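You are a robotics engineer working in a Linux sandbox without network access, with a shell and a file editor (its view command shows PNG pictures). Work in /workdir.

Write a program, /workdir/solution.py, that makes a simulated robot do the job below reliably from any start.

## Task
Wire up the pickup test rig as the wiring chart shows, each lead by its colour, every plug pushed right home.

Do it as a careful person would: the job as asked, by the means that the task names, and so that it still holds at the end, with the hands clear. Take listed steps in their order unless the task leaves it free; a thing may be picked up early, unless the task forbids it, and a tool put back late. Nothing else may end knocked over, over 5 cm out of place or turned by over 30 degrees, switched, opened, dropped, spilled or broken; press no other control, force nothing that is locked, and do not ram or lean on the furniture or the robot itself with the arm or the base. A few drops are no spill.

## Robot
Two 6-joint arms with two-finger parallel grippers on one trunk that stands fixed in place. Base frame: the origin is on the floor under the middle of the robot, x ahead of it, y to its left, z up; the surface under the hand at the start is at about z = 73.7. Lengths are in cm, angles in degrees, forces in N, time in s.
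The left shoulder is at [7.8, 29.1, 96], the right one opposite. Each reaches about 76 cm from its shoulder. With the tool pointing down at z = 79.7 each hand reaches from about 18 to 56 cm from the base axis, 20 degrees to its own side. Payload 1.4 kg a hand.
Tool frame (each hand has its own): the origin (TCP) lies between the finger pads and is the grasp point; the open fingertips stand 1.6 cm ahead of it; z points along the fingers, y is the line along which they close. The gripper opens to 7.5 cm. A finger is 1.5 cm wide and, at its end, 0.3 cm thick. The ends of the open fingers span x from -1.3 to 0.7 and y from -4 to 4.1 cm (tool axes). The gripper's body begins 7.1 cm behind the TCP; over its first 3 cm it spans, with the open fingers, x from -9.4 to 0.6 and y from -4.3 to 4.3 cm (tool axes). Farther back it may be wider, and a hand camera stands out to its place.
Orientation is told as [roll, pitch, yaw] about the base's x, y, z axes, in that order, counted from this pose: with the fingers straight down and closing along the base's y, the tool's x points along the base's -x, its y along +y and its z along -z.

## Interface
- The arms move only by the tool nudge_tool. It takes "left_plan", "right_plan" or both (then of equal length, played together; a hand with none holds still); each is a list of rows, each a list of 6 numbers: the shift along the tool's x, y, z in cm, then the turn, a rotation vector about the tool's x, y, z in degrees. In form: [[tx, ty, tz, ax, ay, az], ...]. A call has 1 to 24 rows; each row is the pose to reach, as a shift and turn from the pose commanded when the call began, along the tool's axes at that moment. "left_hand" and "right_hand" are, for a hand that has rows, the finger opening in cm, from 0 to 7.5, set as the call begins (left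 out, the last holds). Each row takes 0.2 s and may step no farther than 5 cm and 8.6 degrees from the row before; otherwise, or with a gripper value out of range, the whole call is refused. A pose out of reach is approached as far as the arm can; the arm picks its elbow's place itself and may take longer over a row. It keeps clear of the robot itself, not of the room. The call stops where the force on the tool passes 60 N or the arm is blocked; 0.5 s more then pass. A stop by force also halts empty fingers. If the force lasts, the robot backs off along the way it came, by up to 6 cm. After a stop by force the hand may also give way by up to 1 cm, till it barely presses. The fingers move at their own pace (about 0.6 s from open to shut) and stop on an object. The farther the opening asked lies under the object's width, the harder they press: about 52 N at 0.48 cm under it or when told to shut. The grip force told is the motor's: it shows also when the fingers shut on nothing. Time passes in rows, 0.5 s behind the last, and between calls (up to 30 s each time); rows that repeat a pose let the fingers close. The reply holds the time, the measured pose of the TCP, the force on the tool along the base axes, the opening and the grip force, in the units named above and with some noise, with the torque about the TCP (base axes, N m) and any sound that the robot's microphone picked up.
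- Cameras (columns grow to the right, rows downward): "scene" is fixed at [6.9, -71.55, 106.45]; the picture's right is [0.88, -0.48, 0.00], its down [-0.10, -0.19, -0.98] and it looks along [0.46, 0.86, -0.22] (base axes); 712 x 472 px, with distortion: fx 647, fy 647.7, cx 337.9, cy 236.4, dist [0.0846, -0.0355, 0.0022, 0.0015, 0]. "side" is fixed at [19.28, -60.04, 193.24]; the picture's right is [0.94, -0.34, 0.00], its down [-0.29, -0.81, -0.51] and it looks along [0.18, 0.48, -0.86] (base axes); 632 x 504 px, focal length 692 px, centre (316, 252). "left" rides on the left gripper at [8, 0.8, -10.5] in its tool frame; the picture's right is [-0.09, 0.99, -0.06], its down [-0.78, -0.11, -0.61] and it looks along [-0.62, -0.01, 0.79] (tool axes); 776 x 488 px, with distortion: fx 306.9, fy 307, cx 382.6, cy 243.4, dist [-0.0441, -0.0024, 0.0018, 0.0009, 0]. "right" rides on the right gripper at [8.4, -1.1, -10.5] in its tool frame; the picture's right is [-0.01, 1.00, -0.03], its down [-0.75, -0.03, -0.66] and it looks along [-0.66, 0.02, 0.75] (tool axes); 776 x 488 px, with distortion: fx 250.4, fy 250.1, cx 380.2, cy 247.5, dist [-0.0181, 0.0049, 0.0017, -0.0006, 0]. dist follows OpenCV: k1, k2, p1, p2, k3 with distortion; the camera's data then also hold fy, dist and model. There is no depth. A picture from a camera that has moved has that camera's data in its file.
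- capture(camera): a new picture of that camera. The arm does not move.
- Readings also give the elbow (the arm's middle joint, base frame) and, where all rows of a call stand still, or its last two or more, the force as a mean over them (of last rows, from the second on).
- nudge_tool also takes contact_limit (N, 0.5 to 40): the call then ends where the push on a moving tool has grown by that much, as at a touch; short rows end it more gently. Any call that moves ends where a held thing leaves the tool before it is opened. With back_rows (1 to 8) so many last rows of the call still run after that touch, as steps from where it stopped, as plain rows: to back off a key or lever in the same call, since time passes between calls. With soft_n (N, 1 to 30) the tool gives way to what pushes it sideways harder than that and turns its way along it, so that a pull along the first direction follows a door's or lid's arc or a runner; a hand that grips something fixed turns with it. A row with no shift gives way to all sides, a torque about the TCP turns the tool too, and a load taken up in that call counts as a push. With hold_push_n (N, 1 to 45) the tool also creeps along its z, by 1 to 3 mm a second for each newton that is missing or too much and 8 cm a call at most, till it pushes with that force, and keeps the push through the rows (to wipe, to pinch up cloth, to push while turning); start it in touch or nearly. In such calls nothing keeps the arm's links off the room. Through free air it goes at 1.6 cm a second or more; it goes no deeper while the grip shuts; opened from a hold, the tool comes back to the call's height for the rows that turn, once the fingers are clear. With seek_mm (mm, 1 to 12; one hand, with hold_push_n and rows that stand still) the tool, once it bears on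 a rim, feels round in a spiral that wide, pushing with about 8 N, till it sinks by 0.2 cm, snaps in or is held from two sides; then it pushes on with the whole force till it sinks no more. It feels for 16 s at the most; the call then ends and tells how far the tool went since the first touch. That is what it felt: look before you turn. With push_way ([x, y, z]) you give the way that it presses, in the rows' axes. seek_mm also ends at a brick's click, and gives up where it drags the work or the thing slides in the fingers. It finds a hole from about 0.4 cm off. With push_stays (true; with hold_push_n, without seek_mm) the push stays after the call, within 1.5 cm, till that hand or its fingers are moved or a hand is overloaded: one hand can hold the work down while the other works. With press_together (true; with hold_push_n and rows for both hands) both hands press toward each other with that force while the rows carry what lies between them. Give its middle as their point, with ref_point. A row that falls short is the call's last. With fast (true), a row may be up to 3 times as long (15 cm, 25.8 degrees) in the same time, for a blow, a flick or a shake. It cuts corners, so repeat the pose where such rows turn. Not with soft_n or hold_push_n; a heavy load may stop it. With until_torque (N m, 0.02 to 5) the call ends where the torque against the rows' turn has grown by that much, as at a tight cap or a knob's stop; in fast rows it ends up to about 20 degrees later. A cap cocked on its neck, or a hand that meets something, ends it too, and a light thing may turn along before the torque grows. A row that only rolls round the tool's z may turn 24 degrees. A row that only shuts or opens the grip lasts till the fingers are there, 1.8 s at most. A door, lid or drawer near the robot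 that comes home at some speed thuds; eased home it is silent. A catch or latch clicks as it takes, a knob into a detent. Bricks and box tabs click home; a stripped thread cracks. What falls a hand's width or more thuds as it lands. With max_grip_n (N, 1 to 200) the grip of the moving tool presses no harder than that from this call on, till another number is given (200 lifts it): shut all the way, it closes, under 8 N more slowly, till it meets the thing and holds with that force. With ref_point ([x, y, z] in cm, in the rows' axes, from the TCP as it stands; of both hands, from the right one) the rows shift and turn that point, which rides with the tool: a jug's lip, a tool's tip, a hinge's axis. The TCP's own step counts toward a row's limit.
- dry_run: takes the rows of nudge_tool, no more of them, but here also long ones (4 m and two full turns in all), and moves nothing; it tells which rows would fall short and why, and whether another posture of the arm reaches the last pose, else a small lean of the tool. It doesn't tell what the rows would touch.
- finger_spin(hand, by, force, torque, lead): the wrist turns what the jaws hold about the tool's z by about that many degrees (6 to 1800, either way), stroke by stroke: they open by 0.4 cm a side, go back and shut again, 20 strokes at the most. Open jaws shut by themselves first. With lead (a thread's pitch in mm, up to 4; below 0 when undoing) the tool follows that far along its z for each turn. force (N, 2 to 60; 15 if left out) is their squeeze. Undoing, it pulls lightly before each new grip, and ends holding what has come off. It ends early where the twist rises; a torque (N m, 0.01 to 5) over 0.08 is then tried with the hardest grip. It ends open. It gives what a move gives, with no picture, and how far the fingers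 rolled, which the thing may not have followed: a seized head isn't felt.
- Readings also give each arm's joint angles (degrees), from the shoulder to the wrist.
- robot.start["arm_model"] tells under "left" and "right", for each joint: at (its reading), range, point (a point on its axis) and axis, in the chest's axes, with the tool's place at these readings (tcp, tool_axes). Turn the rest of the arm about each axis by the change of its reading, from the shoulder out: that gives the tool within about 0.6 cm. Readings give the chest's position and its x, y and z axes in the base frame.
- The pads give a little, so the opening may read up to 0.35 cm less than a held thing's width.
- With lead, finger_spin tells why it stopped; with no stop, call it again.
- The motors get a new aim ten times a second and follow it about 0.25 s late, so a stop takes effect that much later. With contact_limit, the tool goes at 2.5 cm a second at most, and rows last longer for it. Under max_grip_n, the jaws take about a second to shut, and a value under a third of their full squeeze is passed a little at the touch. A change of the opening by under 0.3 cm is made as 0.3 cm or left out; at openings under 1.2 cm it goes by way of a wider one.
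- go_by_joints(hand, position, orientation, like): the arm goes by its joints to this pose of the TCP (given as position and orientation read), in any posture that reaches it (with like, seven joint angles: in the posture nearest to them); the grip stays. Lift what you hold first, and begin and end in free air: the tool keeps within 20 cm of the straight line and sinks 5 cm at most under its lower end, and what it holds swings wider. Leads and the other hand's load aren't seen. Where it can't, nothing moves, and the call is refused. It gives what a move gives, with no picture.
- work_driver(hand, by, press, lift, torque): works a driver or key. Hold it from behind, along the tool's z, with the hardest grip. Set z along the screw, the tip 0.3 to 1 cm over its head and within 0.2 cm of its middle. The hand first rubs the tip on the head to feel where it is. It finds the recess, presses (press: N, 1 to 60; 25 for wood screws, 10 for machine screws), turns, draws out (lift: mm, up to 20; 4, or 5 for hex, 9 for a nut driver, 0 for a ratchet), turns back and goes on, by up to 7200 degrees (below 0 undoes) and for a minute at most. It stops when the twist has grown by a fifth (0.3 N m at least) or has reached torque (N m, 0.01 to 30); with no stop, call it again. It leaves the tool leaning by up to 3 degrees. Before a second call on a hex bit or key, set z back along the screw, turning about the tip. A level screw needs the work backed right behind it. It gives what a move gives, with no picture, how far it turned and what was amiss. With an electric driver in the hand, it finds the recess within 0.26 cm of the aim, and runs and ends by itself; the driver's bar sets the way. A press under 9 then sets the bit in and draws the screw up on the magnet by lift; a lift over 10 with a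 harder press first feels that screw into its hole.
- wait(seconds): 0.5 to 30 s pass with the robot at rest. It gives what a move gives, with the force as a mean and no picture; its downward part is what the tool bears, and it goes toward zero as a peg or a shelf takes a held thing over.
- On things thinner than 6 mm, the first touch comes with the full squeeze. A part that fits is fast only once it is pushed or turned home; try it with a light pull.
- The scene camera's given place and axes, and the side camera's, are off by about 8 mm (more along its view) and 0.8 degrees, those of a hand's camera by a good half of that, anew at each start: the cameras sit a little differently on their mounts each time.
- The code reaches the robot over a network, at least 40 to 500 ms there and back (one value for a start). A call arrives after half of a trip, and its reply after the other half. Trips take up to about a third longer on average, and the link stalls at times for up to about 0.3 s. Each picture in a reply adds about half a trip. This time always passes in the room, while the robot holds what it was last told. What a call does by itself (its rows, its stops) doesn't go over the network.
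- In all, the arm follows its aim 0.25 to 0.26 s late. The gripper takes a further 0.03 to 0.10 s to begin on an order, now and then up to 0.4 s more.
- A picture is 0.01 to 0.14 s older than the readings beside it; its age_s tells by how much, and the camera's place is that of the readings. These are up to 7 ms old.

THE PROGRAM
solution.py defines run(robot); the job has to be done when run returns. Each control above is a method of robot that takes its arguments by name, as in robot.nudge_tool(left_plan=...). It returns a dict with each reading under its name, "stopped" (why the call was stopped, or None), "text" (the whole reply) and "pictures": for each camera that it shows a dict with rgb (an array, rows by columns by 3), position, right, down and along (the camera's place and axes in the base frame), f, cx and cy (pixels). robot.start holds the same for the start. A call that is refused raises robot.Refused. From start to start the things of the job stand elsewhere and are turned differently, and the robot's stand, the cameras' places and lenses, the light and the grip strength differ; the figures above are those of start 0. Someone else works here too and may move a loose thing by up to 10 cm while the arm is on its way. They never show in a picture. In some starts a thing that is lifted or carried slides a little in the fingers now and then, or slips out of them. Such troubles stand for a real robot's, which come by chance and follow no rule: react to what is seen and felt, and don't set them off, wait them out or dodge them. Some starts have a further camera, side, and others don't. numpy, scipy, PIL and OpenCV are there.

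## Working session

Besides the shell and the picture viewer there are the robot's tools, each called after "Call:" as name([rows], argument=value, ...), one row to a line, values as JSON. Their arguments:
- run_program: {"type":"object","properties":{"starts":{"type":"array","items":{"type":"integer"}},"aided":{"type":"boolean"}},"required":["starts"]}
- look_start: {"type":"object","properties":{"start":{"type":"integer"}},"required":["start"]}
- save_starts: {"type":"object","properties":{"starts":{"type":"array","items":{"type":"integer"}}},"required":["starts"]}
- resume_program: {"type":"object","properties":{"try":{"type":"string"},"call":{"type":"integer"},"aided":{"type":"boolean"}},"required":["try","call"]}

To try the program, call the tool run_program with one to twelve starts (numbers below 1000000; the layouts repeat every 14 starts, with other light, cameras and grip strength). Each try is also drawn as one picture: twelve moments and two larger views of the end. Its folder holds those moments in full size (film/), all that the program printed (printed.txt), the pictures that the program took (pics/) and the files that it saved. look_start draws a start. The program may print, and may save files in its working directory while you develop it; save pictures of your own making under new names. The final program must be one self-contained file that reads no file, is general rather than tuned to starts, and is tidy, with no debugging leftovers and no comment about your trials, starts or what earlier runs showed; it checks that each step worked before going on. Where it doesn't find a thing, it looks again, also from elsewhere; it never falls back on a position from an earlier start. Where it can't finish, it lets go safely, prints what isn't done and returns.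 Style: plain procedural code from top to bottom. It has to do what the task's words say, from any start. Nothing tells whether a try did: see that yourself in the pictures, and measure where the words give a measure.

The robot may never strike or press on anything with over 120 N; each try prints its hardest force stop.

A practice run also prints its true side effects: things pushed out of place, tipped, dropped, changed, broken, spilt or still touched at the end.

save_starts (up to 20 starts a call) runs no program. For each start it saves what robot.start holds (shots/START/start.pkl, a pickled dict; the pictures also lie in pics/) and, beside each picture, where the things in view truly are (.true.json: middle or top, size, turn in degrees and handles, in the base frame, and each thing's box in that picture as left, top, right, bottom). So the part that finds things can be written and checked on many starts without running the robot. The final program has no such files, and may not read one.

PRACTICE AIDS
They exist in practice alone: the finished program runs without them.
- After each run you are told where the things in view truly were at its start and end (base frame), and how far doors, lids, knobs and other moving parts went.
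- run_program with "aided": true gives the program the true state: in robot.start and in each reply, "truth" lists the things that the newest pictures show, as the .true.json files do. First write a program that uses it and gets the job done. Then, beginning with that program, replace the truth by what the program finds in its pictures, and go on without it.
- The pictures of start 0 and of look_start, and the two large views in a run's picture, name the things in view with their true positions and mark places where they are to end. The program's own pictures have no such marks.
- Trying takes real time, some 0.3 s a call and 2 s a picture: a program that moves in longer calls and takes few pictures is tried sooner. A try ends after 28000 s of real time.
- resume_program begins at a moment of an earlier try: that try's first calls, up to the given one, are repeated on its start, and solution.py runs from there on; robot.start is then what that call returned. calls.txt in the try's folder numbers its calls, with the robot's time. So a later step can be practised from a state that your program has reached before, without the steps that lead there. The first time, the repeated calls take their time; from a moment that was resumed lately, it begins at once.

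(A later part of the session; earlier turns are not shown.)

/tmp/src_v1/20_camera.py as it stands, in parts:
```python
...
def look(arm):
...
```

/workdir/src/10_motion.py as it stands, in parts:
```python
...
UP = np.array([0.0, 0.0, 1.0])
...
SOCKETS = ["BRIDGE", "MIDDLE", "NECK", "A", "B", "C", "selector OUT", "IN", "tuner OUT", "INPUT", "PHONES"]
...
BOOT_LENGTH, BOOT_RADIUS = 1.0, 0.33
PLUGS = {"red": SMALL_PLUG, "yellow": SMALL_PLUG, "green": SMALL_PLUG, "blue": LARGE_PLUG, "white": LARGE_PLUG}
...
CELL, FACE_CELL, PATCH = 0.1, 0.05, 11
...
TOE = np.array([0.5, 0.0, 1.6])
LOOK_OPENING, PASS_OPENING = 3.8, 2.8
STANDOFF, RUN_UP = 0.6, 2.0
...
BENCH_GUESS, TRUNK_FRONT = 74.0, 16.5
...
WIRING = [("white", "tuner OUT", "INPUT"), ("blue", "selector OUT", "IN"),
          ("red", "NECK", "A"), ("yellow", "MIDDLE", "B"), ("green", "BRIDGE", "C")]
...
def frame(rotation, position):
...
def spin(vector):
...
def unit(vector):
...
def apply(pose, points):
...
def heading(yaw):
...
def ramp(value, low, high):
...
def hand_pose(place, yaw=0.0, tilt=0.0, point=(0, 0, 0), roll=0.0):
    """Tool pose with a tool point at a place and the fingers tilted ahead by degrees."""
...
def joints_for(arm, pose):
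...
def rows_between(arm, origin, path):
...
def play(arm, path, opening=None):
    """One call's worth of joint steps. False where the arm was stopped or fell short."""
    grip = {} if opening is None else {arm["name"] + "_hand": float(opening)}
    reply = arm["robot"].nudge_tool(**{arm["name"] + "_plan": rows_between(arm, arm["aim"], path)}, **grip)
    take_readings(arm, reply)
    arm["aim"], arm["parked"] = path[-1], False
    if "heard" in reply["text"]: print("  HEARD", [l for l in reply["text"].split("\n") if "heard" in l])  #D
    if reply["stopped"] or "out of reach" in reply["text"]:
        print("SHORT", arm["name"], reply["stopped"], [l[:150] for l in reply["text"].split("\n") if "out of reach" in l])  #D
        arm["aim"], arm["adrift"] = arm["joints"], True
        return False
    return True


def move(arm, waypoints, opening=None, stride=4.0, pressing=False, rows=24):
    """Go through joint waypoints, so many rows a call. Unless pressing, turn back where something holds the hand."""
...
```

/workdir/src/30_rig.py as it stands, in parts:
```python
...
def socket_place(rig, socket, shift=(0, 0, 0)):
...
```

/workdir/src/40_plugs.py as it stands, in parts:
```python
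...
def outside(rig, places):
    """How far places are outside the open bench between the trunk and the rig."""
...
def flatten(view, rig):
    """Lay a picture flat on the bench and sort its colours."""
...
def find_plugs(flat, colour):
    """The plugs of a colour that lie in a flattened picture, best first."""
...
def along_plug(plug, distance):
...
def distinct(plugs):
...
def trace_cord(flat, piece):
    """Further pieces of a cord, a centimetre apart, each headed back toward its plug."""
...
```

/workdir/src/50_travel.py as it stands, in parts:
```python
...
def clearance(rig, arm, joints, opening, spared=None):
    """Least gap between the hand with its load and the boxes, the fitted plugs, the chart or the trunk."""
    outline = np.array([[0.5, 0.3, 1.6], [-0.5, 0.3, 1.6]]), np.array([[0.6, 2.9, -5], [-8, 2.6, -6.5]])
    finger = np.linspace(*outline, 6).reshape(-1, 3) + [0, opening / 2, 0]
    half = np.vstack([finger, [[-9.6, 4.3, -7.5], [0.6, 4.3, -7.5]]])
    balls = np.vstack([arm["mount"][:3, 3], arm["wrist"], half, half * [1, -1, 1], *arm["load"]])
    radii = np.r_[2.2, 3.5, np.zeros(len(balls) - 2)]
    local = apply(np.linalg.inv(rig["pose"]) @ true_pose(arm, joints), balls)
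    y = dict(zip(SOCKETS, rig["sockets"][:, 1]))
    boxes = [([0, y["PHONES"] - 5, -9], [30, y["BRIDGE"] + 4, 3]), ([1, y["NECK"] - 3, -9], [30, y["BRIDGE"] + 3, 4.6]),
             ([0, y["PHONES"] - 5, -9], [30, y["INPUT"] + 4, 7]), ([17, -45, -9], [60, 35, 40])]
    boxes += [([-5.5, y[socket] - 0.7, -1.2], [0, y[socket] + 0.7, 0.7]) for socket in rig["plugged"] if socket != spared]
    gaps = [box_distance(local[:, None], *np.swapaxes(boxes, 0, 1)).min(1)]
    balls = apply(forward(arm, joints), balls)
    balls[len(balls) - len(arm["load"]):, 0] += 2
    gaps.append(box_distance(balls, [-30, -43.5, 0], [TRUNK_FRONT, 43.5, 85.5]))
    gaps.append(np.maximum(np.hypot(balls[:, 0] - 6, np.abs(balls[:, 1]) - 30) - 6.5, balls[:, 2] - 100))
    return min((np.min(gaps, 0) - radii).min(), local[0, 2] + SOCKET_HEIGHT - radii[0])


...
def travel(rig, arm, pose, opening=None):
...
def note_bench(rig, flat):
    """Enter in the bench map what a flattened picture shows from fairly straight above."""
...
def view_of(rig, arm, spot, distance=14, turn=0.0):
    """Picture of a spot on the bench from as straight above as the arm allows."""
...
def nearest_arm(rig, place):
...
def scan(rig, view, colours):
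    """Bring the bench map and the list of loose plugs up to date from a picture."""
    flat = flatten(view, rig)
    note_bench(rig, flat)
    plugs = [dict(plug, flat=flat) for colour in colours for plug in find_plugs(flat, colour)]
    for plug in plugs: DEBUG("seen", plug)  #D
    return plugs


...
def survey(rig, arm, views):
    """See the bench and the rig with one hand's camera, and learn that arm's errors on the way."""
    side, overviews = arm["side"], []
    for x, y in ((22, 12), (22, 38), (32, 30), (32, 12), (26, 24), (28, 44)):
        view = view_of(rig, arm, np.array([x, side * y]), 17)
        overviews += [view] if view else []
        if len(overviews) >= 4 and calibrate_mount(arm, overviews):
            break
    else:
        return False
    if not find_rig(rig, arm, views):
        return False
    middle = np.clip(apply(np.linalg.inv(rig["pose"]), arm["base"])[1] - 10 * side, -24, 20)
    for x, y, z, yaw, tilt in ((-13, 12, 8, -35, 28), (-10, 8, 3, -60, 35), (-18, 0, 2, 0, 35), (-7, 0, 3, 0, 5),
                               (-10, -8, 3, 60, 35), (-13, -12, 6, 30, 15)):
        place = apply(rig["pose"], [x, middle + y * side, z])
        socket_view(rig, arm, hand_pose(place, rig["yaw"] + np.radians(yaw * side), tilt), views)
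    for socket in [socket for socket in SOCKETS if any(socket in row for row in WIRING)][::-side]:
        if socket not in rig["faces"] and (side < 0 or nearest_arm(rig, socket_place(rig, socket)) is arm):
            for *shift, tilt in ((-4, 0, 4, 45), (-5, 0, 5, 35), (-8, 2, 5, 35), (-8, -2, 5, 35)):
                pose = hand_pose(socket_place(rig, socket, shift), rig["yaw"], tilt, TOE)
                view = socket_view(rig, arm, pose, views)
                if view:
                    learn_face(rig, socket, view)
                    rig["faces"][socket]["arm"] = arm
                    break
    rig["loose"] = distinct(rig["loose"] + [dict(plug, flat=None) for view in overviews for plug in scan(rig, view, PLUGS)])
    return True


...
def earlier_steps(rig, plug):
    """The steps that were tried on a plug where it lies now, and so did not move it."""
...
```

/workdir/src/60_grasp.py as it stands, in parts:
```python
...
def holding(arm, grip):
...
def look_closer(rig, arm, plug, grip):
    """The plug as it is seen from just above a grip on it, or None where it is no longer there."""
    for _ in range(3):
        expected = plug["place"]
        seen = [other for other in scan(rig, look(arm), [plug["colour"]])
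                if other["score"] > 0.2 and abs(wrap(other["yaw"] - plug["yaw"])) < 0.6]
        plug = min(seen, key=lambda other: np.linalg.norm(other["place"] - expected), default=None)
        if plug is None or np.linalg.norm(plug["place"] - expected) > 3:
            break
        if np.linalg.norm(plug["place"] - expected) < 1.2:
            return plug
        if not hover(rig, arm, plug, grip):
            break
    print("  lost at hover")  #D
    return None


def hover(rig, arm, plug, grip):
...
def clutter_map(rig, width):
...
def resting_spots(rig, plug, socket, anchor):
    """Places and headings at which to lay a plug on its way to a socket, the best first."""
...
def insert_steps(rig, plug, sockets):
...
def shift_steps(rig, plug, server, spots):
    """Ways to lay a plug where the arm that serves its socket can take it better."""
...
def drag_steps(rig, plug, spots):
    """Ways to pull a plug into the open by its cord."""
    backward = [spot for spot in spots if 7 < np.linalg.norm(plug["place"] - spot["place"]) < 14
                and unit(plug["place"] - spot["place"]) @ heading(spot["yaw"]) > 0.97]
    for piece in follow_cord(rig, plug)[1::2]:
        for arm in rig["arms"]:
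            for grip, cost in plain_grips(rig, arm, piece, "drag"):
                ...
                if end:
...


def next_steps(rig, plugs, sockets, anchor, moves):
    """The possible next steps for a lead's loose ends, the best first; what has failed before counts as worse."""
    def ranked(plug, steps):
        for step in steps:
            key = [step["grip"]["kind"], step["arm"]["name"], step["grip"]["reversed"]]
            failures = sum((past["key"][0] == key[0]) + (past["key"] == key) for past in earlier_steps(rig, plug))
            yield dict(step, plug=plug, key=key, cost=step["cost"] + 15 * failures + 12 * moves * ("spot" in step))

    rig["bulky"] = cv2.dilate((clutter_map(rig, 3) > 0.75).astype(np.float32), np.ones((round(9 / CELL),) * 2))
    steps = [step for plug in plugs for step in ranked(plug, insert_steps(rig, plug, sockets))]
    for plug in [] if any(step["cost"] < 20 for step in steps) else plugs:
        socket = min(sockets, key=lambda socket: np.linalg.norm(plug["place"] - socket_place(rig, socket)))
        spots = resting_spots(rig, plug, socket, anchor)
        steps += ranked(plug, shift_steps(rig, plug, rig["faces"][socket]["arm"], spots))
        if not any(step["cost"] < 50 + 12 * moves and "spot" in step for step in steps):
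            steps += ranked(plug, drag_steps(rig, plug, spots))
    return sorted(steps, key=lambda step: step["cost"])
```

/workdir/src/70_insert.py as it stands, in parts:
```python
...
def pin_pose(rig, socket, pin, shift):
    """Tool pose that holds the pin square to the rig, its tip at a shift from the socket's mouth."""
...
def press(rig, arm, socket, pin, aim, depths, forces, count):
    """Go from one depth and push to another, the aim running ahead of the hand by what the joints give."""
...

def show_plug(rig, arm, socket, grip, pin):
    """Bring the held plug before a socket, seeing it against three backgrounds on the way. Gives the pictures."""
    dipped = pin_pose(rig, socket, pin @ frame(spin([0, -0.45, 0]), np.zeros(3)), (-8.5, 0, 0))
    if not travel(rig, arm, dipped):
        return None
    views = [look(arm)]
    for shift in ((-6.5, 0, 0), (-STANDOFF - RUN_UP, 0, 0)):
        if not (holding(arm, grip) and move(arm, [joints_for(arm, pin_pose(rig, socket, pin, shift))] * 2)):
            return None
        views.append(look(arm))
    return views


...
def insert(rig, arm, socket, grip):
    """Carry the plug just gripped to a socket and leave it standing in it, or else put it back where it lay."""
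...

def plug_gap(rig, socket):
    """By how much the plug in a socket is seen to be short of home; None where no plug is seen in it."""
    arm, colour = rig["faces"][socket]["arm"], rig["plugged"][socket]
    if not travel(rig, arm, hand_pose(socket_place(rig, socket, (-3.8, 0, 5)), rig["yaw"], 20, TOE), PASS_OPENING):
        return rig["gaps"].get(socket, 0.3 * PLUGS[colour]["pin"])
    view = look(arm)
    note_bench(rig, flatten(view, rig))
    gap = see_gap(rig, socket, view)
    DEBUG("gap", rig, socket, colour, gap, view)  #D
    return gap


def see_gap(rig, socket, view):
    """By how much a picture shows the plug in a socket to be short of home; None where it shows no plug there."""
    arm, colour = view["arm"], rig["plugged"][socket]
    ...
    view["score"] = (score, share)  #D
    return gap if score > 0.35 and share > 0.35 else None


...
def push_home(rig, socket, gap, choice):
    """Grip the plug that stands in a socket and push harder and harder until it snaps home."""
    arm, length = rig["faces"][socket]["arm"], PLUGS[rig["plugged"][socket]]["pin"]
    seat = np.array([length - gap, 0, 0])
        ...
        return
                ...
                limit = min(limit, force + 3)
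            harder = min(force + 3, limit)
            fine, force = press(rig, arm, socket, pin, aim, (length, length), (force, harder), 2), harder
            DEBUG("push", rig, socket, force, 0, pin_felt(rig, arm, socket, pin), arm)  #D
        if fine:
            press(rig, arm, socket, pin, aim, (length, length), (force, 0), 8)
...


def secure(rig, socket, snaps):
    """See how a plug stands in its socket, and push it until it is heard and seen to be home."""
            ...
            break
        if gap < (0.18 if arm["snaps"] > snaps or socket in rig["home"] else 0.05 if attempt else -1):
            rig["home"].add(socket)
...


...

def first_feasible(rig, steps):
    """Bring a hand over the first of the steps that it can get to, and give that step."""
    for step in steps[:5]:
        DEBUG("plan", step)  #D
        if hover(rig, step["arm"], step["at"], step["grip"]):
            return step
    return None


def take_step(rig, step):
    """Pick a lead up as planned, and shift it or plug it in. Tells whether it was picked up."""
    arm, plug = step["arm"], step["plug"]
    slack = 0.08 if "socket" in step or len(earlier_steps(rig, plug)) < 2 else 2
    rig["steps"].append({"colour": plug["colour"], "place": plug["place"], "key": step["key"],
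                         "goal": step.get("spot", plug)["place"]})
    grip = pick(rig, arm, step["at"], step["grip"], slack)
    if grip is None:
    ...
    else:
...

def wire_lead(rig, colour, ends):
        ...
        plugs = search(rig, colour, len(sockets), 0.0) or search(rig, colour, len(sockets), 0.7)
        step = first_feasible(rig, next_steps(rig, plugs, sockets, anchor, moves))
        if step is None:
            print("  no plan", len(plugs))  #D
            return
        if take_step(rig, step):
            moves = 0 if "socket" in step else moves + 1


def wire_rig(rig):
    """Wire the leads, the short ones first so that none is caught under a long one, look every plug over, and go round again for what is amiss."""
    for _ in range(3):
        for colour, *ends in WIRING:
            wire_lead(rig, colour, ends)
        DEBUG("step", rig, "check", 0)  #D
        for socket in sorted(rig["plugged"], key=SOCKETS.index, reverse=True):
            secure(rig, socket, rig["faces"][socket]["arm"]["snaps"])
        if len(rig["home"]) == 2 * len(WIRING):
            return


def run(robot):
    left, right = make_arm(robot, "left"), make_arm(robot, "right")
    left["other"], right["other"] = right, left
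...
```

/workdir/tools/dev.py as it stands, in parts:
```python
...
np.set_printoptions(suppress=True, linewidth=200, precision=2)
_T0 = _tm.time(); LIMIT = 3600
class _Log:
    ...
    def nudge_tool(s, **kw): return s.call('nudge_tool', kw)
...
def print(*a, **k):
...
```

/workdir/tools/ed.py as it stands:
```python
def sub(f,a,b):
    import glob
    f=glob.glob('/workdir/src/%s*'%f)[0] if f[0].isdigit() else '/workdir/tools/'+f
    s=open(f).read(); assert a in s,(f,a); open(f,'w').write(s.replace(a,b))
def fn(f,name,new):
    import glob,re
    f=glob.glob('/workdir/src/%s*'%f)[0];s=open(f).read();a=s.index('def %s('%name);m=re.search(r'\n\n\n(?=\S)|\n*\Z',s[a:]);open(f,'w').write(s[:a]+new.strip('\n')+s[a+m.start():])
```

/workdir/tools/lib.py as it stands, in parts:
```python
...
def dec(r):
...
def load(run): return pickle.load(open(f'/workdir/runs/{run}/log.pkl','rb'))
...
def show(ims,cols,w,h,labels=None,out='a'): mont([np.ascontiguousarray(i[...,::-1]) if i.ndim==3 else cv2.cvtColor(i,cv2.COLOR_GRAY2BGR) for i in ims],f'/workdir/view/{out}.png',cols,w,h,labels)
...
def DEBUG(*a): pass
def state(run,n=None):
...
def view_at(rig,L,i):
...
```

```bash
cd /workdir && python3 - <<'E'
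import sys
sys.path.insert(0,'tools')
exec(open('/workdir/tools/lib.py').read())
L=load('023_start3');ims=[];lab=[]
for a in (666,689,748):
    i=next(i for i in range(a,len(L)) if L[i][0]=='capture');ims.append(list(dec(L[i][2])['pictures'].values())[0]['rgb'][::-1,::-1]);lab.append(f'#{i}')
ims.append(cv2.imread('runs/023_start3/film/07_1586s.png')[...,::-1]);lab.append('film')
show(ims,2,776,488,lab)
E
```

```text
(no output)
```

View /workdir/view/a.png

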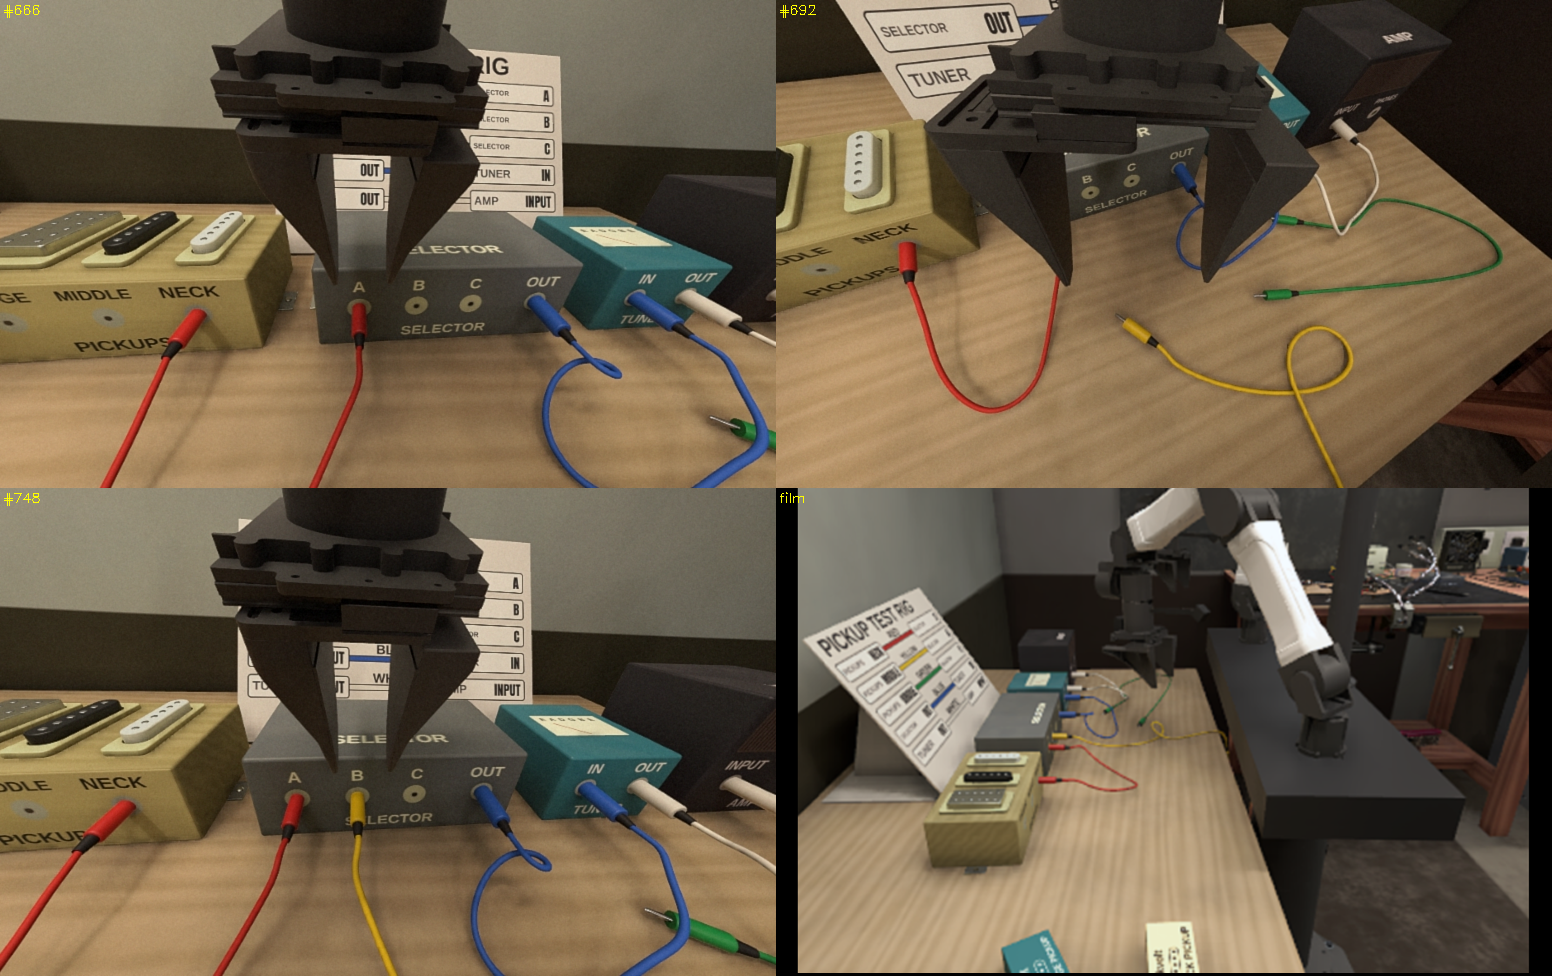

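```bash
cd /workdir && for s in 2 9; do grep -n "no plan" -B22 runs/023_start$s/dbg.txt | cut -c1-260 | head -26; done; grep -h "lost at" -B4 runs/023_start[02679]/dbg.txt runs/022_start*/dbg.txt | cut -c1-130 | head -50
```

```text
169-  seen blue [24.38 30.91 75.22] 124 s0.93 #315
170-  grip {'tilt': 0.0, 'reversed': 1.0, 'roll': 0.0, 'radius': 0.7, 'aside': 0.0, 'along': 0.0, 'opening': 2.8, 'crowding': 0.0} TRUE [24.0, 31.8, 75.2] -55 90
171-    down 0.1 [-0.12 -0.    0.17] [-0.8 -1.5 13.1]
172-  width 1.3
173-  carried 1.29 [-0.1  0.6 -0.2]
174-
175-== step ('blue', 3) #329 t 528.7 cpu 43
176-  seen blue [33.83 12.24 75.22] 34 s0.84 #332
177-  room 0.23
178- plan right [33.83 12.24 75.22] tilt 15 rev 0 ->  (array([33.5, -3. ]), -30) cost 45 cpu 44
179-  seen blue [34.53 12.96 75.22] 32 s0.78 #337
180-  grip {'tilt': 15.0, 'reversed': 0.0, 'roll': 0.0, 'radius': 0.7, 'aside': 0.0, 'along': -1.2, 'opening': 2.8, 'crowding': 0.13} TRUE [34.7, 12.6, 75.3] 200 82
181-    down 0.1 [ 0.06 -0.14  0.36] [-0.3  0.6  2.5]
182-    down 0.6 [-0.06 -0.09  0.25] [-1.  -2.8  3.9]
183-  width 1.29
184-  carried 1.29 [0.5 0.6 0.2]
185-
186-== step ('blue', 4) #351 t 569.0 cpu 44
187-  seen blue [32.73 -2.17 75.22] -26 s0.94 #354
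188-  room 0.00
189- plan right [32.73 -2.17 75.22] tilt 35 rev 0 ->  IN cost 4 cpu 45
190-SHORT right None ["right hand out of reach, approached as far as the arm can: row 13 (row 13: the arm would meet the robot's body; short by 1.0 cm and 0.0 degrees)"]
191:  no plan 1
  seen white [42.79 -0.02 74.07] 118 s0.88 #743
  room 0.00
  room 0.01
 plan right [ 39.12 -30.9   74.07] tilt 35 rev 0 ->  tuner OUT cost 3 cpu 66
  lost at hover
--
  room 0.00
  room 0.19
 plan right [25.89 23.79 75.69] tilt 35 rev 0 ->  tuner OUT cost 8 cpu 70
  seen white [25.26 25.15 75.69] 129 s0.56 #885
  lost at hover
```

```bash
cd /workdir && cat > /tmp/e.py <<'E'
exec(open('/workdir/tools/ed.py').read())
sub('10','''    reply = arm["robot"].nudge_tool(**{arm["name"] + "_plan": rows_between(arm, arm["aim"], path)}, **grip)
''','''    try:
        reply = arm["robot"].nudge_tool(**{arm["name"] + "_plan": rows_between(arm, arm["aim"], path)}, **grip)
    except arm["robot"].Refused:
        print("NOTE refused", _tb.format_exc()[-200:])  #D
        return False
''')
sub('50','''    balls[len(balls) - len(arm["load"]):, 0] += 2
''','''    balls[0, 0] -= 0.8
    balls[len(balls) - len(arm["load"]):, 0] += 2
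''')
fn('70','show_plug','''
def show_plug(rig, arm, socket, grip, pin):
    """Bring the held plug before a socket, seeing it against three backgrounds on the way. Gives the pictures."""
    views = []
    for dip, shift in ((0.6, (-6.5, 0, 0)), (0.3, (-4, 0, 0.5)), (0, (-STANDOFF - RUN_UP, 0, 0))):
        pose = pin_pose(rig, socket, pin @ frame(spin([0, -dip, 0]), np.zeros(3)), shift)
        arrived = move(arm, [joints_for(arm, pose)] * 2) if views else travel(rig, arm, pose)
        if not (arrived and holding(arm, grip)):
            return None
        views.append(look(arm))
    return views
''')
fn('70','plug_gap','''
def plug_gap(rig, socket):
    """By how much the plug in a socket is seen to be short of home; None where three looks show no plug in it."""
    arm, colour, looked = rig["faces"][socket]["arm"], rig["plugged"][socket], False
    for *shift, tilt in ((-3.8, 0, 5, 20), (-3, 1, 5, 8), (-4.5, -1, 6, 25)):
        if travel(rig, arm, hand_pose(socket_place(rig, socket, shift), rig["yaw"], tilt, TOE), PASS_OPENING):
            view, looked = look(arm), True
            note_bench(rig, flatten(view, rig))
            gap = see_gap(rig, socket, view)
            DEBUG("gap", rig, socket, colour, gap, view)  #D
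            if gap is not None:
                return gap
    return None if looked else rig["gaps"].get(socket, 0.3 * PLUGS[colour]["pin"])
''')
sub('70','return gap if score > 0.35 and share > 0.35 else None','return gap if score > 0.7 and share > 0.15 else None')
sub('70','else 0.05 if attempt else -1)','else 0.02 if attempt else -1)')
sub('70','''            harder = min(force + 3, limit)
            fine, force = press(rig, arm, socket, pin, aim, (length, length), (force, harder), 2), harder
''','''            harder = min(force + 3, limit)
            rocking = spin([force / 1.5, 0, 0]) @ UP * (choice > 0 and harder < limit - 6)
            fine, force = press(rig, arm, socket, pin, aim + rocking, (length, length), (force, harder), 2), harder
''')
sub('70','''    """Grip the plug that stands in a socket and push harder and harder until it snaps home."""''','''    """Grip the plug that stands in a socket and push harder and harder until it snaps home.
    In any but the first choice of hold, rock it as well."""''')
fn('70','first_feasible','''
def first_feasible(rig, steps):
    """Bring a hand over the first of the steps that it can get to, and give that step."""
    for step in steps[:5]:
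        DEBUG("plan", step)  #D
        plug = step["plug"]
        rig["steps"].append({"colour": plug["colour"], "place": plug["place"], "key": step["key"],
                             "goal": step.get("spot", plug)["place"]})
        if hover(rig, step["arm"], step["at"], step["grip"]):
            return step
    return None
''')
sub('70','''len(earlier_steps(rig, plug)) < 2 else 2
    rig["steps"].append({"colour": plug["colour"], "place": plug["place"], "key": step["key"],
                         "goal": step.get("spot", plug)["place"]})
''','''len(earlier_steps(rig, plug)) < 3 else 2
''')
sub('70','''        step = first_feasible(rig, next_steps(rig, plugs, sockets, anchor, moves))
        if step is None:
            print("  no plan", len(plugs))  #D
            return
        if take_step(rig, step):
''','''        steps = next_steps(rig, plugs, sockets, anchor, moves)
        if not steps:
            print("  no plan", len(plugs))  #D
            return
        step = first_feasible(rig, steps)
        if step and take_step(rig, step):
''')
fn('70','wire_rig','''
def wire_rig(rig):
    """Wire the leads, the short ones first so that none is caught under a long one.
    Then look every plug over, and go round again for what is amiss."""
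    for _ in range(3):
        for colour, *ends in WIRING:
            if all(socket in rig["faces"] for socket in ends):
                wire_lead(rig, colour, ends)
        DEBUG("step", rig, "check", 0)  #D
        for socket in sorted(rig["plugged"], key=SOCKETS.index, reverse=True):
            secure(rig, socket, rig["faces"][socket]["arm"]["snaps"])
        if len(rig["home"]) == 2 * len(WIRING):
            return
''')
fn('50','search','''
def fallen_end(rig, flats, colour):
    """Where a cord runs off the bench's front edge, told as a list of one plug that is out of sight."""
    for flat in flats:
        grid, own = flat["grid"], flat["maps"][colour] * flat["seen"]
        brink = (np.abs(grid[..., 0] - TRUNK_FRONT - 3.5) < 0.3) & (outside(rig, grid) < 12)
        for place in grid[brink & (flat["sights"][..., 2] < -0.7) & (own > 0.6)][::5]:
            for yaw in np.radians([180, 135, -135]):
                end = {"colour": colour, "place": place, "yaw": yaw, "behind": 0, "flat": flat, "score": 0}
                inward = [piece for piece in trace_cord(flat, end) if outside(rig, piece["place"]) < -1]
                end["place"] = along_plug(end, PLUGS[colour]["half"] + BOOT_LENGTH)
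                if len(inward) > 4 and len(earlier_steps(rig, end)) < 3:
                    return [end]
    return []


def search(rig, colour, count, turn):
    """Look for the loose plugs of a colour, first where they were last seen, then all over the bench."""
    last = [plug["place"] for plug in rig["loose"] if plug["colour"] == colour][:count]
    hint = last[0] if last else socket_place(rig, "C", (-15, 0, 0))
    sweep = [apply(rig["pose"], [x, y, 0]) for x in (-9, -25) for y in range(-48, 50, 16)]
    spots = last + sorted(sweep, key=lambda spot: np.linalg.norm(spot - hint))
    found, doubts, flats = [], [], []
    while spots and len(found) < count:
        spot = spots.pop(0)
        view = view_of(rig, nearest_arm(rig, spot), np.maximum(spot[:2], [19, -99]), turn=turn)
        if view is None:
            continue
        flats.append(flatten(view, rig))
        for plug in scan(rig, flats[-1], [colour]):
            if len(earlier_steps(rig, plug)) > (7 if plug["score"] > 0.5 else 2):
                continue
            if plug["score"] > 0.5 and np.linalg.norm((plug["place"] - plug["flat"]["eye"])[:2]) < 18:
                found = distinct(found + [plug])
            elif not any(np.linalg.norm(plug["place"] - other["place"]) < 1.5 for other in found):
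                if not any(np.linalg.norm(plug["place"] - other["place"]) < 3 for other in doubts):
                    spots.insert(0, plug["place"])
                doubts.append(plug)
        if found and len(spots) <= len(sweep):
            break
    likely, possible = ([plug for plug in distinct(doubts) if plug["score"] > least] for least in (0.5, 0.25))
    found = (found or likely or fallen_end(rig, flats, colour) or possible)[:count]
    rig["loose"] = found + [plug for plug in rig["loose"] if plug["colour"] != colour]
    return found
''')
fn('50','scan','''
def scan(rig, flat, colours):
    """Bring the bench map up to date from a flattened picture, and give the plugs that lie in it."""
    note_bench(rig, flat)
    plugs = [dict(plug, flat=flat) for colour in colours for plug in find_plugs(flat, colour)]
    for plug in plugs: DEBUG("seen", plug)  #D
    return plugs
''')
sub('50','''    rig["loose"] = distinct(rig["loose"] + [dict(plug, flat=None) for view in overviews for plug in scan(rig, view, PLUGS)])
''','''    plugs = [dict(plug, flat=None) for view in overviews for plug in scan(rig, flatten(view, rig), PLUGS)]
    rig["loose"] = distinct(rig["loose"] + plugs)
''')
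sub('60','scan(rig, look(arm), [plug["colour"]])','scan(rig, flatten(look(arm), rig), [plug["colour"]])')
sub('60','''    backward = [spot for spot in spots if 7 < np.linalg.norm(plug["place"] - spot["place"]) < 14
''','''    least = 7 if plug["score"] else 13
    backward = [spot for spot in spots if least < np.linalg.norm(plug["place"] - spot["place"]) < least + 7
''')
fn('60','next_steps','''
def next_steps(rig, plugs, sockets, anchor, moves):
    """The possible next steps for a lead's loose ends, the best first. What has failed before counts as worse,
    and so does stirring the lead while its other end lies at the bench's edge."""
    def ranked(plug, steps):
        nearest = min(other["place"][0] for other in plugs)
        risk = 70 * (1 - ramp(nearest - TRUNK_FRONT, 4.5, 7)) * (plug["place"][0] > nearest + 1)
        for step in steps:
            key = [step["grip"]["kind"], step["arm"]["name"], step["grip"]["reversed"]]
            failures = sum((past["key"][0] == key[0]) + (past["key"] == key) for past in earlier_steps(rig, plug))
            cost = step["cost"] + risk + 15 * failures + 12 * moves * ("spot" in step)
            yield dict(step, plug=plug, key=key, cost=cost)

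    rig["bulky"] = cv2.dilate((clutter_map(rig, 3) > 0.75).astype(np.float32), np.ones((round(9 / CELL),) * 2))
    steps = [step for plug in plugs if plug["score"] for step in ranked(plug, insert_steps(rig, plug, sockets))]
    for plug in [] if any(step["cost"] < 20 for step in steps) else plugs:
        socket = min(sockets, key=lambda socket: np.linalg.norm(plug["place"] - socket_place(rig, socket)))
        spots = resting_spots(rig, plug, socket, anchor)
        if plug["score"]:
            steps += ranked(plug, shift_steps(rig, plug, rig["faces"][socket]["arm"], spots))
        if not any(step["cost"] < 50 + 12 * moves and "spot" in step for step in steps):
            steps += ranked(plug, drag_steps(rig, plug, spots))
    return sorted(steps, key=lambda step: step["cost"])
''')
E
python3 /tmp/e.py && cat > /tmp/t.py <<'E'
exec(open('/workdir/tools/lib.py').read())
import resource
rig=state('023_start3',748);L=load('023_start3');t=time.time()
flats=[flatten(view_at(rig,L,i),rig) for i in range(749,830) if L[i][0]=='capture'];print(len(flats),time.time()-t,resource.getrusage(0).ru_maxrss/1e3)
print({k:(v.dtype,v.shape) for k,v in {**flats[0],**flats[0]['maps']}.items() if hasattr(v,'dtype')})
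for c in PLUGS:
    t=time.time();e=fallen_end(rig,flats,c);print(c,[(p['place'],np.degrees(p['yaw'])) for p in e],time.time()-t)
e=fallen_end(rig,flats,'yellow');t=time.time()
for s in next_steps(rig,e,['MIDDLE'],'B',0)[:4]: print(s['cost'],s['key'],s['grip']['tilt'],s['at']['place'],s['at']['behind'],s['spot']['place'],np.degrees(s['spot']['yaw']))
print(time.time()-t)
E
OMP_NUM_THREADS=1 python3 /tmp/t.py
```

```text
18 3.0590696334838867 1226.012
{'grid': (dtype('float64'), (715, 715, 3)), 'seen': (dtype('bool'), (715, 715)), 'eye': (dtype('float64'), (3,)), 'rgb': (dtype('uint8'), (715, 715, 3)), 'sights': (dtype('float64'), (715, 715, 3)), 'focal': (dtype('float64'), ()), 'bench': (dtype('float64'), ()), 'red': (dtype('float32'), (715, 715)), 'yellow': (dtype('float32'), (715, 715)), 'green': (dtype('float32'), (715, 715)), 'blue': (dtype('float32'), (715, 715)), 'white': (dtype('float32'), (715, 715)), 'dark': (dtype('float32'), (715, 715))}
red [] 0.259549617767334
yellow [(array([17.3 , -1.4 , 73.78]), np.float64(180.0))] 0.027075529098510742
green [] 0.23389935493469238
blue [] 0.23251962661743164
white [] 0.23971128463745117
73.34223175048828 ['drag', 'left', 1] -15 [23.26  0.41 73.78] 6.4 [29.2  22.04 73.78] -119.99999999999999
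74.84223175048828 ['drag', 'left', 0] 25 [23.26  0.41 73.78] 6.4 [29.2  22.04 73.78] -119.99999999999999
75.44450689554215 ['drag', 'left', 1] -28 [21.43 -0.4  73.78] 4.4 [28.2  20.31 73.78] -119.99999999999999
76.15354823321104 ['drag', 'left', 1] -15 [25.14  1.08 73.78] 8.4 [30.2  23.77 73.78] -119.99999999999999
0.6642980575561523
```

```bash
cd /workdir && cat > /tmp/e.py <<'E'
exec(open('/workdir/tools/ed.py').read())
fn('50','fallen_end','''
def fallen_end(rig, flat, colour):
    """Where a cord runs off the bench's front edge, told as a list of one plug that is out of sight."""
    grid, own = flat["grid"], flat["maps"][colour] * flat["seen"]
    brink = (np.abs(grid[..., 0] - TRUNK_FRONT - 3.5) < 0.3) & (outside(rig, grid) < 12)
    for place in grid[brink & (flat["sights"][..., 2] < -0.7) & (own > 0.6)][::5]:
        for yaw in np.radians([180, 135, -135]):
            end = {"colour": colour, "place": place, "yaw": yaw, "behind": 0, "flat": flat, "score": 0}
            inward = [piece for piece in trace_cord(flat, end) if outside(rig, piece["place"]) < -1]
            end["place"] = along_plug(end, PLUGS[colour]["half"] + BOOT_LENGTH)
            if len(inward) > 4 and len(earlier_steps(rig, end)) < 3:
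                return [end]
    return []
''')
sub('50','found, doubts, flats = [], [], []','found, doubts, fallen = [], [], []')
sub('50','''        flats.append(flatten(view, rig))
        for plug in scan(rig, flats[-1], [colour]):''','''        flat = flatten(view, rig)
        fallen = fallen or fallen_end(rig, flat, colour)
        for plug in scan(rig, flat, [colour]):''')
sub('50','fallen_end(rig, flats, colour) or possible','fallen or possible')
sub('60','''    least = 7 if plug["score"] else 13
    backward = [spot for spot in spots if least < np.linalg.norm(plug["place"] - spot["place"]) < least + 7
                and unit(plug["place"] - spot["place"]) @ heading(spot["yaw"]) > 0.97]
''','''    least = 7
    if not plug["score"]:
        least, spots = 13, [spot for spot in spots if spot["place"][0] > plug["place"][0] + 12]
    backward = [spot for spot in spots if least < np.linalg.norm(plug["place"] - spot["place"]) < least + 7
                and unit(plug["place"] - spot["place"]) @ heading(spot["yaw"]) > 0.97]
''')
E
python3 /tmp/e.py && sed -i 's/LIMIT = 3600/LIMIT = 5400/' tools/dev.py && cat > /tmp/x.py <<'E'
def wire_rig(rig):
    wire_lead(rig, "yellow", ["MIDDLE", "B"])
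E
python3 tools/build.py 023_start3 748 /tmp/x.py
```

```text
1640 lines
```

Call:
resume_program(try="runs/023_start3", call=748, aided=true)

```text
start 3: the program ran to its end; ended at 2113 s after 703 calls; force stops 0; side effects: none; picture: runs/024_start3/film.png
truly, at the start (base frame, cm): red lead middle [34.0, 52.1, 74.2]; red jack plug middle [36.8, 42.6, 73.8], turned 173.0 degrees; red jack plug middle [27.2, 43.0, 73.8], turned 139.0 degrees; yellow lead middle [25.3, -10.4, 73.7]; yellow jack plug middle [28.4, 2.6, 73.8], turned 60.0 degrees; yellow jack plug middle [18.6, -0.6, 73.8], turned -7.0 degrees; green lead middle [32.4, -26.7, 73.6]; green jack plug middle [34.0, -6.6, 73.8], turned -29.0 degrees; green jack plug middle [40.9, -13.8, 73.8], turned -33.0 degrees; blue lead middle [32.5, 30.2, 74.4]; blue jack plug middle [19.6, 29.0, 74.0], turned 111.0 degrees; blue jack plug middle [25.6, 34.9, 74.0], turned 84.0 degrees; white lead middle [35.2, 16.0, 74.0]; white jack plug middle [20.7, 13.3, 74.0], turned 98.0 degrees; white jack plug middle [28.8, 19.7, 74.0], turned 89.0 degrees; cream pickup box middle [28.3, 59.9, 75.0], turned -87.0 degrees
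truly, at the end (base frame, cm): red lead middle [39.1, 19.6, 75.4]; red jack plug middle [47.8, 25.4, 77.5], turned -86.0 degrees; red jack plug middle [48.3, 13.5, 77.5], turned -87.0 degrees; yellow lead middle [39.9, 19.6, 75.7]; yellow jack plug middle [48.5, 8.8, 77.5], turned -87.0 degrees; yellow jack plug middle [47.5, 31.5, 77.5], turned -87.0 degrees; green lead middle [32.5, -26.8, 73.6]; green jack plug middle [33.2, -6.5, 73.9], turned -16.0 degrees; green jack plug middle [41.1, -13.2, 73.9], turned -27.0 degrees; blue lead middle [41.9, -4.5, 75.6]; blue jack plug middle [49.4, -1.8, 77.5], turned -87.0 degrees; blue jack plug middle [49.9, -11.8, 77.5], turned 88.0 degrees; white lead middle [40.7, -21.7, 76.0]; white jack plug middle [50.1, -17.2, 77.5], turned -88.0 degrees; white jack plug middle [50.6, -27.5, 77.5], turned -86.0 degrees; cream pickup box middle [28.3, 59.9, 75.0], turned -87.0 degrees
Not done: green plug in BRIDGE, green plug in C; real 814 s, cpu 65 s, calls 704;
```

```bash
cd /workdir && python3 tools/steps.py 024 | cut -c1-200; OMP_NUM_THREADS=1 python3 tools/gaptest.py 023 2>&1 | tail -12
```

```text
024_start3 11 steps SURVEY:
  y 0 #748 l(29,1)t35r0>MIDDLE LOST
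  y 1 #827 l(29,1)t0r0>38,31,0 LOST
  y 2 #901 l(29,1)t35r0>MIDDLE LOST
  y 3 #975 l(29,1)t0r1>33,28,60 LOST
  y 4 #1049 r(29,1)t0r1>36,10,-15 LOST
  y 5 #1132 l(29,1)t35r0>MIDDLE LOST
  y 6 #1208 l(29,1)t0r0>DRAG4,29,17,-90 w0.24 NOTE held back [ 6.  -3.8 -1.1] [-0.69 -
  y 7 #1302 settle l(17,7)t-15r1>DRAG6,36,15,-150 w0.24
  y 8 #1372 l(22,15)t-28r1>35,31,60 w0.99
  y 9 #1393 l(35,31)t35r0>MIDDLE w0.99 p-1/-1 g0.42(1.5) h52,55,39 snap24 g-0.1(1.6)
    #1451 
249 [-0.44 -0.27 -0.22 -0.14 -0.02  0.02  0.06]
['023_start4', 1131, 'C', None, 0.2, 0.01, None]
['023_start3', 198, 'INPUT', -0.14, 1.05, 0.31, -0.63, 0.0]
['023_start3', 178, 'INPUT', 0.94, 1.09, 0.33, -1.73, 1.1]
['023_start3', 2477, 'INPUT', -0.14, 1.11, 0.34, -0.63, 0.0]
['023_start3', 1970, 'INPUT', -0.14, 1.09, 0.35, -0.63, 0.0]
['023_start3', 1658, 'INPUT', -0.18, 1.11, 0.36, -0.63, 0.0]
['023_start3', 244, 'tuner OUT', 1.46, 1.3, 0.5, -2.61, 1.9]
['023_start5', 187, 'tuner OUT', 0.62, 1.3, 0.64, -1.73, 0.91]
['023_start0', 229, 'tuner OUT', 0.82, 1.34, 0.62, -2.15, 1.1]
['023_start4', 598, 'selector OUT', 0.86, 1.65, 0.89, -2.3, 1.1]
19 [[0.47, 'IN', '023_start7', 183], [0.44, 'IN', '023_start7', 168], [0.12, 'IN', '023_start0', 246], [0.0, 'tuner OUT', '023_start4', 1470], [-0.0, 'tuner OUT', '023_start4', 687]]
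```

```bash
cd /workdir && grep -n "def search" -A32 src/50_travel.py && grep "seen yellow" runs/024_start3/dbg.txt | head -30 | cut -c1-70
```

```text
237:def search(rig, colour, count, turn):
238-    """Look for the loose plugs of a colour, first where they were last seen, then all over the bench."""
239-    last = [plug["place"] for plug in rig["loose"] if plug["colour"] == colour][:count]
240-    hint = last[0] if last else socket_place(rig, "C", (-15, 0, 0))
241-    sweep = [apply(rig["pose"], [x, y, 0]) for x in (-9, -25) for y in range(-48, 50, 16)]
242-    spots = last + sorted(sweep, key=lambda spot: np.linalg.norm(spot - hint))
243-    found, doubts, fallen = [], [], []
244-    while spots and len(found) < count:
245-        spot = spots.pop(0)
246-        view = view_of(rig, nearest_arm(rig, spot), np.maximum(spot[:2], [19, -99]), turn=turn)
247-        if view is None:
248-            continue
249-        flat = flatten(view, rig)
250-        fallen = fallen or fallen_end(rig, flat, colour)
251-        for plug in scan(rig, flat, [colour]):
252-            if len(earlier_steps(rig, plug)) > (7 if plug["score"] > 0.5 else 2):
253-                continue
254-            if plug["score"] > 0.5 and np.linalg.norm((plug["place"] - plug["flat"]["eye"])[:2]) < 18:
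255-                found = distinct(found + [plug])
256-            elif not any(np.linalg.norm(plug["place"] - other["place"]) < 1.5 for other in found):
257-                if not any(np.linalg.norm(plug["place"] - other["place"]) < 3 for other in doubts):
258-                    spots.insert(0, plug["place"])
259-                doubts.append(plug)
260-        if found and len(spots) <= len(sweep):
261-            break
262-    likely, possible = ([plug for plug in distinct(doubts) if plug["score"] > least] for least in (0.5, 0.25))
263-    found = (found or likely or fallen or possible)[:count]
264-    rig["loose"] = found + [plug for plug in rig["loose"] if plug["colour"] != colour]
265-    return found
266-
  seen yellow [29.12  1.27 73.93] -3 s0.12 #759
  seen yellow [15.64  2.52 73.93] 80 s0.37 #777
  seen yellow [28.95  0.8  73.93] -139 s0.54 #785
  seen yellow [22.12 -1.03 73.93] 24 s0.25 #800
  seen yellow [29.12  1.17 73.93] -3 s0.13 #844
  seen yellow [15.84  3.11 73.93] 81 s0.28 #852
  seen yellow [18.03 -1.59 73.93] -5 s0.15 #852
  seen yellow [28.95  0.85 73.93] -140 s0.56 #873
  seen yellow [15.37  5.4  73.93] -85 s0.20 #878
  seen yellow [29.13  1.11 73.93] -3 s0.14 #918
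  seen yellow [15.84  3.06 73.93] 81 s0.37 #926
  seen yellow [28.96  0.85 73.93] -140 s0.55 #940
  seen yellow [22.22 -1.02 73.93] 24 s0.25 #945
  seen yellow [15.51  5.49 73.93] -93 s0.20 #945
  seen yellow [29.15  1.19 73.93] -3 s0.16 #992
  seen yellow [15.65  3.1  73.93] 81 s0.31 #997
  seen yellow [29.39  0.99 73.93] -138 s0.13 #1008
  seen yellow [28.93  0.88 73.93] -140 s0.58 #1011
  seen yellow [15.52  5.35 73.93] -83 s0.19 #1019
  seen yellow [22.15 -1.09 73.93] 22 s0.13 #1019
  seen yellow [29.21  1.17 73.93] -3 s0.11 #1066
  seen yellow [15.72  3.13 73.93] 81 s0.30 #1071
  seen yellow [29.42  1.   73.93] -138 s0.17 #1082
  seen yellow [37.76  7.09 73.93] 40 s0.10 #1082
  seen yellow [28.97  0.82 73.93] -140 s0.54 #1092
  seen yellow [15.52  5.44 73.93] -83 s0.14 #1100
  seen yellow [22.03 -1.07 73.93] 22 s0.14 #1100
  seen yellow [15.64  2.52 73.93] 81 s0.30 #1156
  seen yellow [29.48  1.13 73.93] -139 s0.11 #1167
  seen yellow [28.9   0.93 73.93] -140 s0.57 #1170
```

```bash
cd /workdir && cat > /tmp/e.py <<'E'
exec(open('/workdir/tools/ed.py').read())
sub('50','''            if len(earlier_steps(rig, plug)) > (7 if plug["score"] > 0.5 else 2):
                continue
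            if plug["score"] > 0.5 and np.linalg.norm((plug["place"] - plug["flat"]["eye"])[:2]) < 18:
''','''            sure = plug["score"] > 0.5 and np.linalg.norm((plug["place"] - flat["eye"])[:2]) < 18
            if len(earlier_steps(rig, plug)) > (7 if sure else 1):
                continue
            if sure:
''')
E
python3 /tmp/e.py && python3 tools/build.py
```

```text
1638 lines
```

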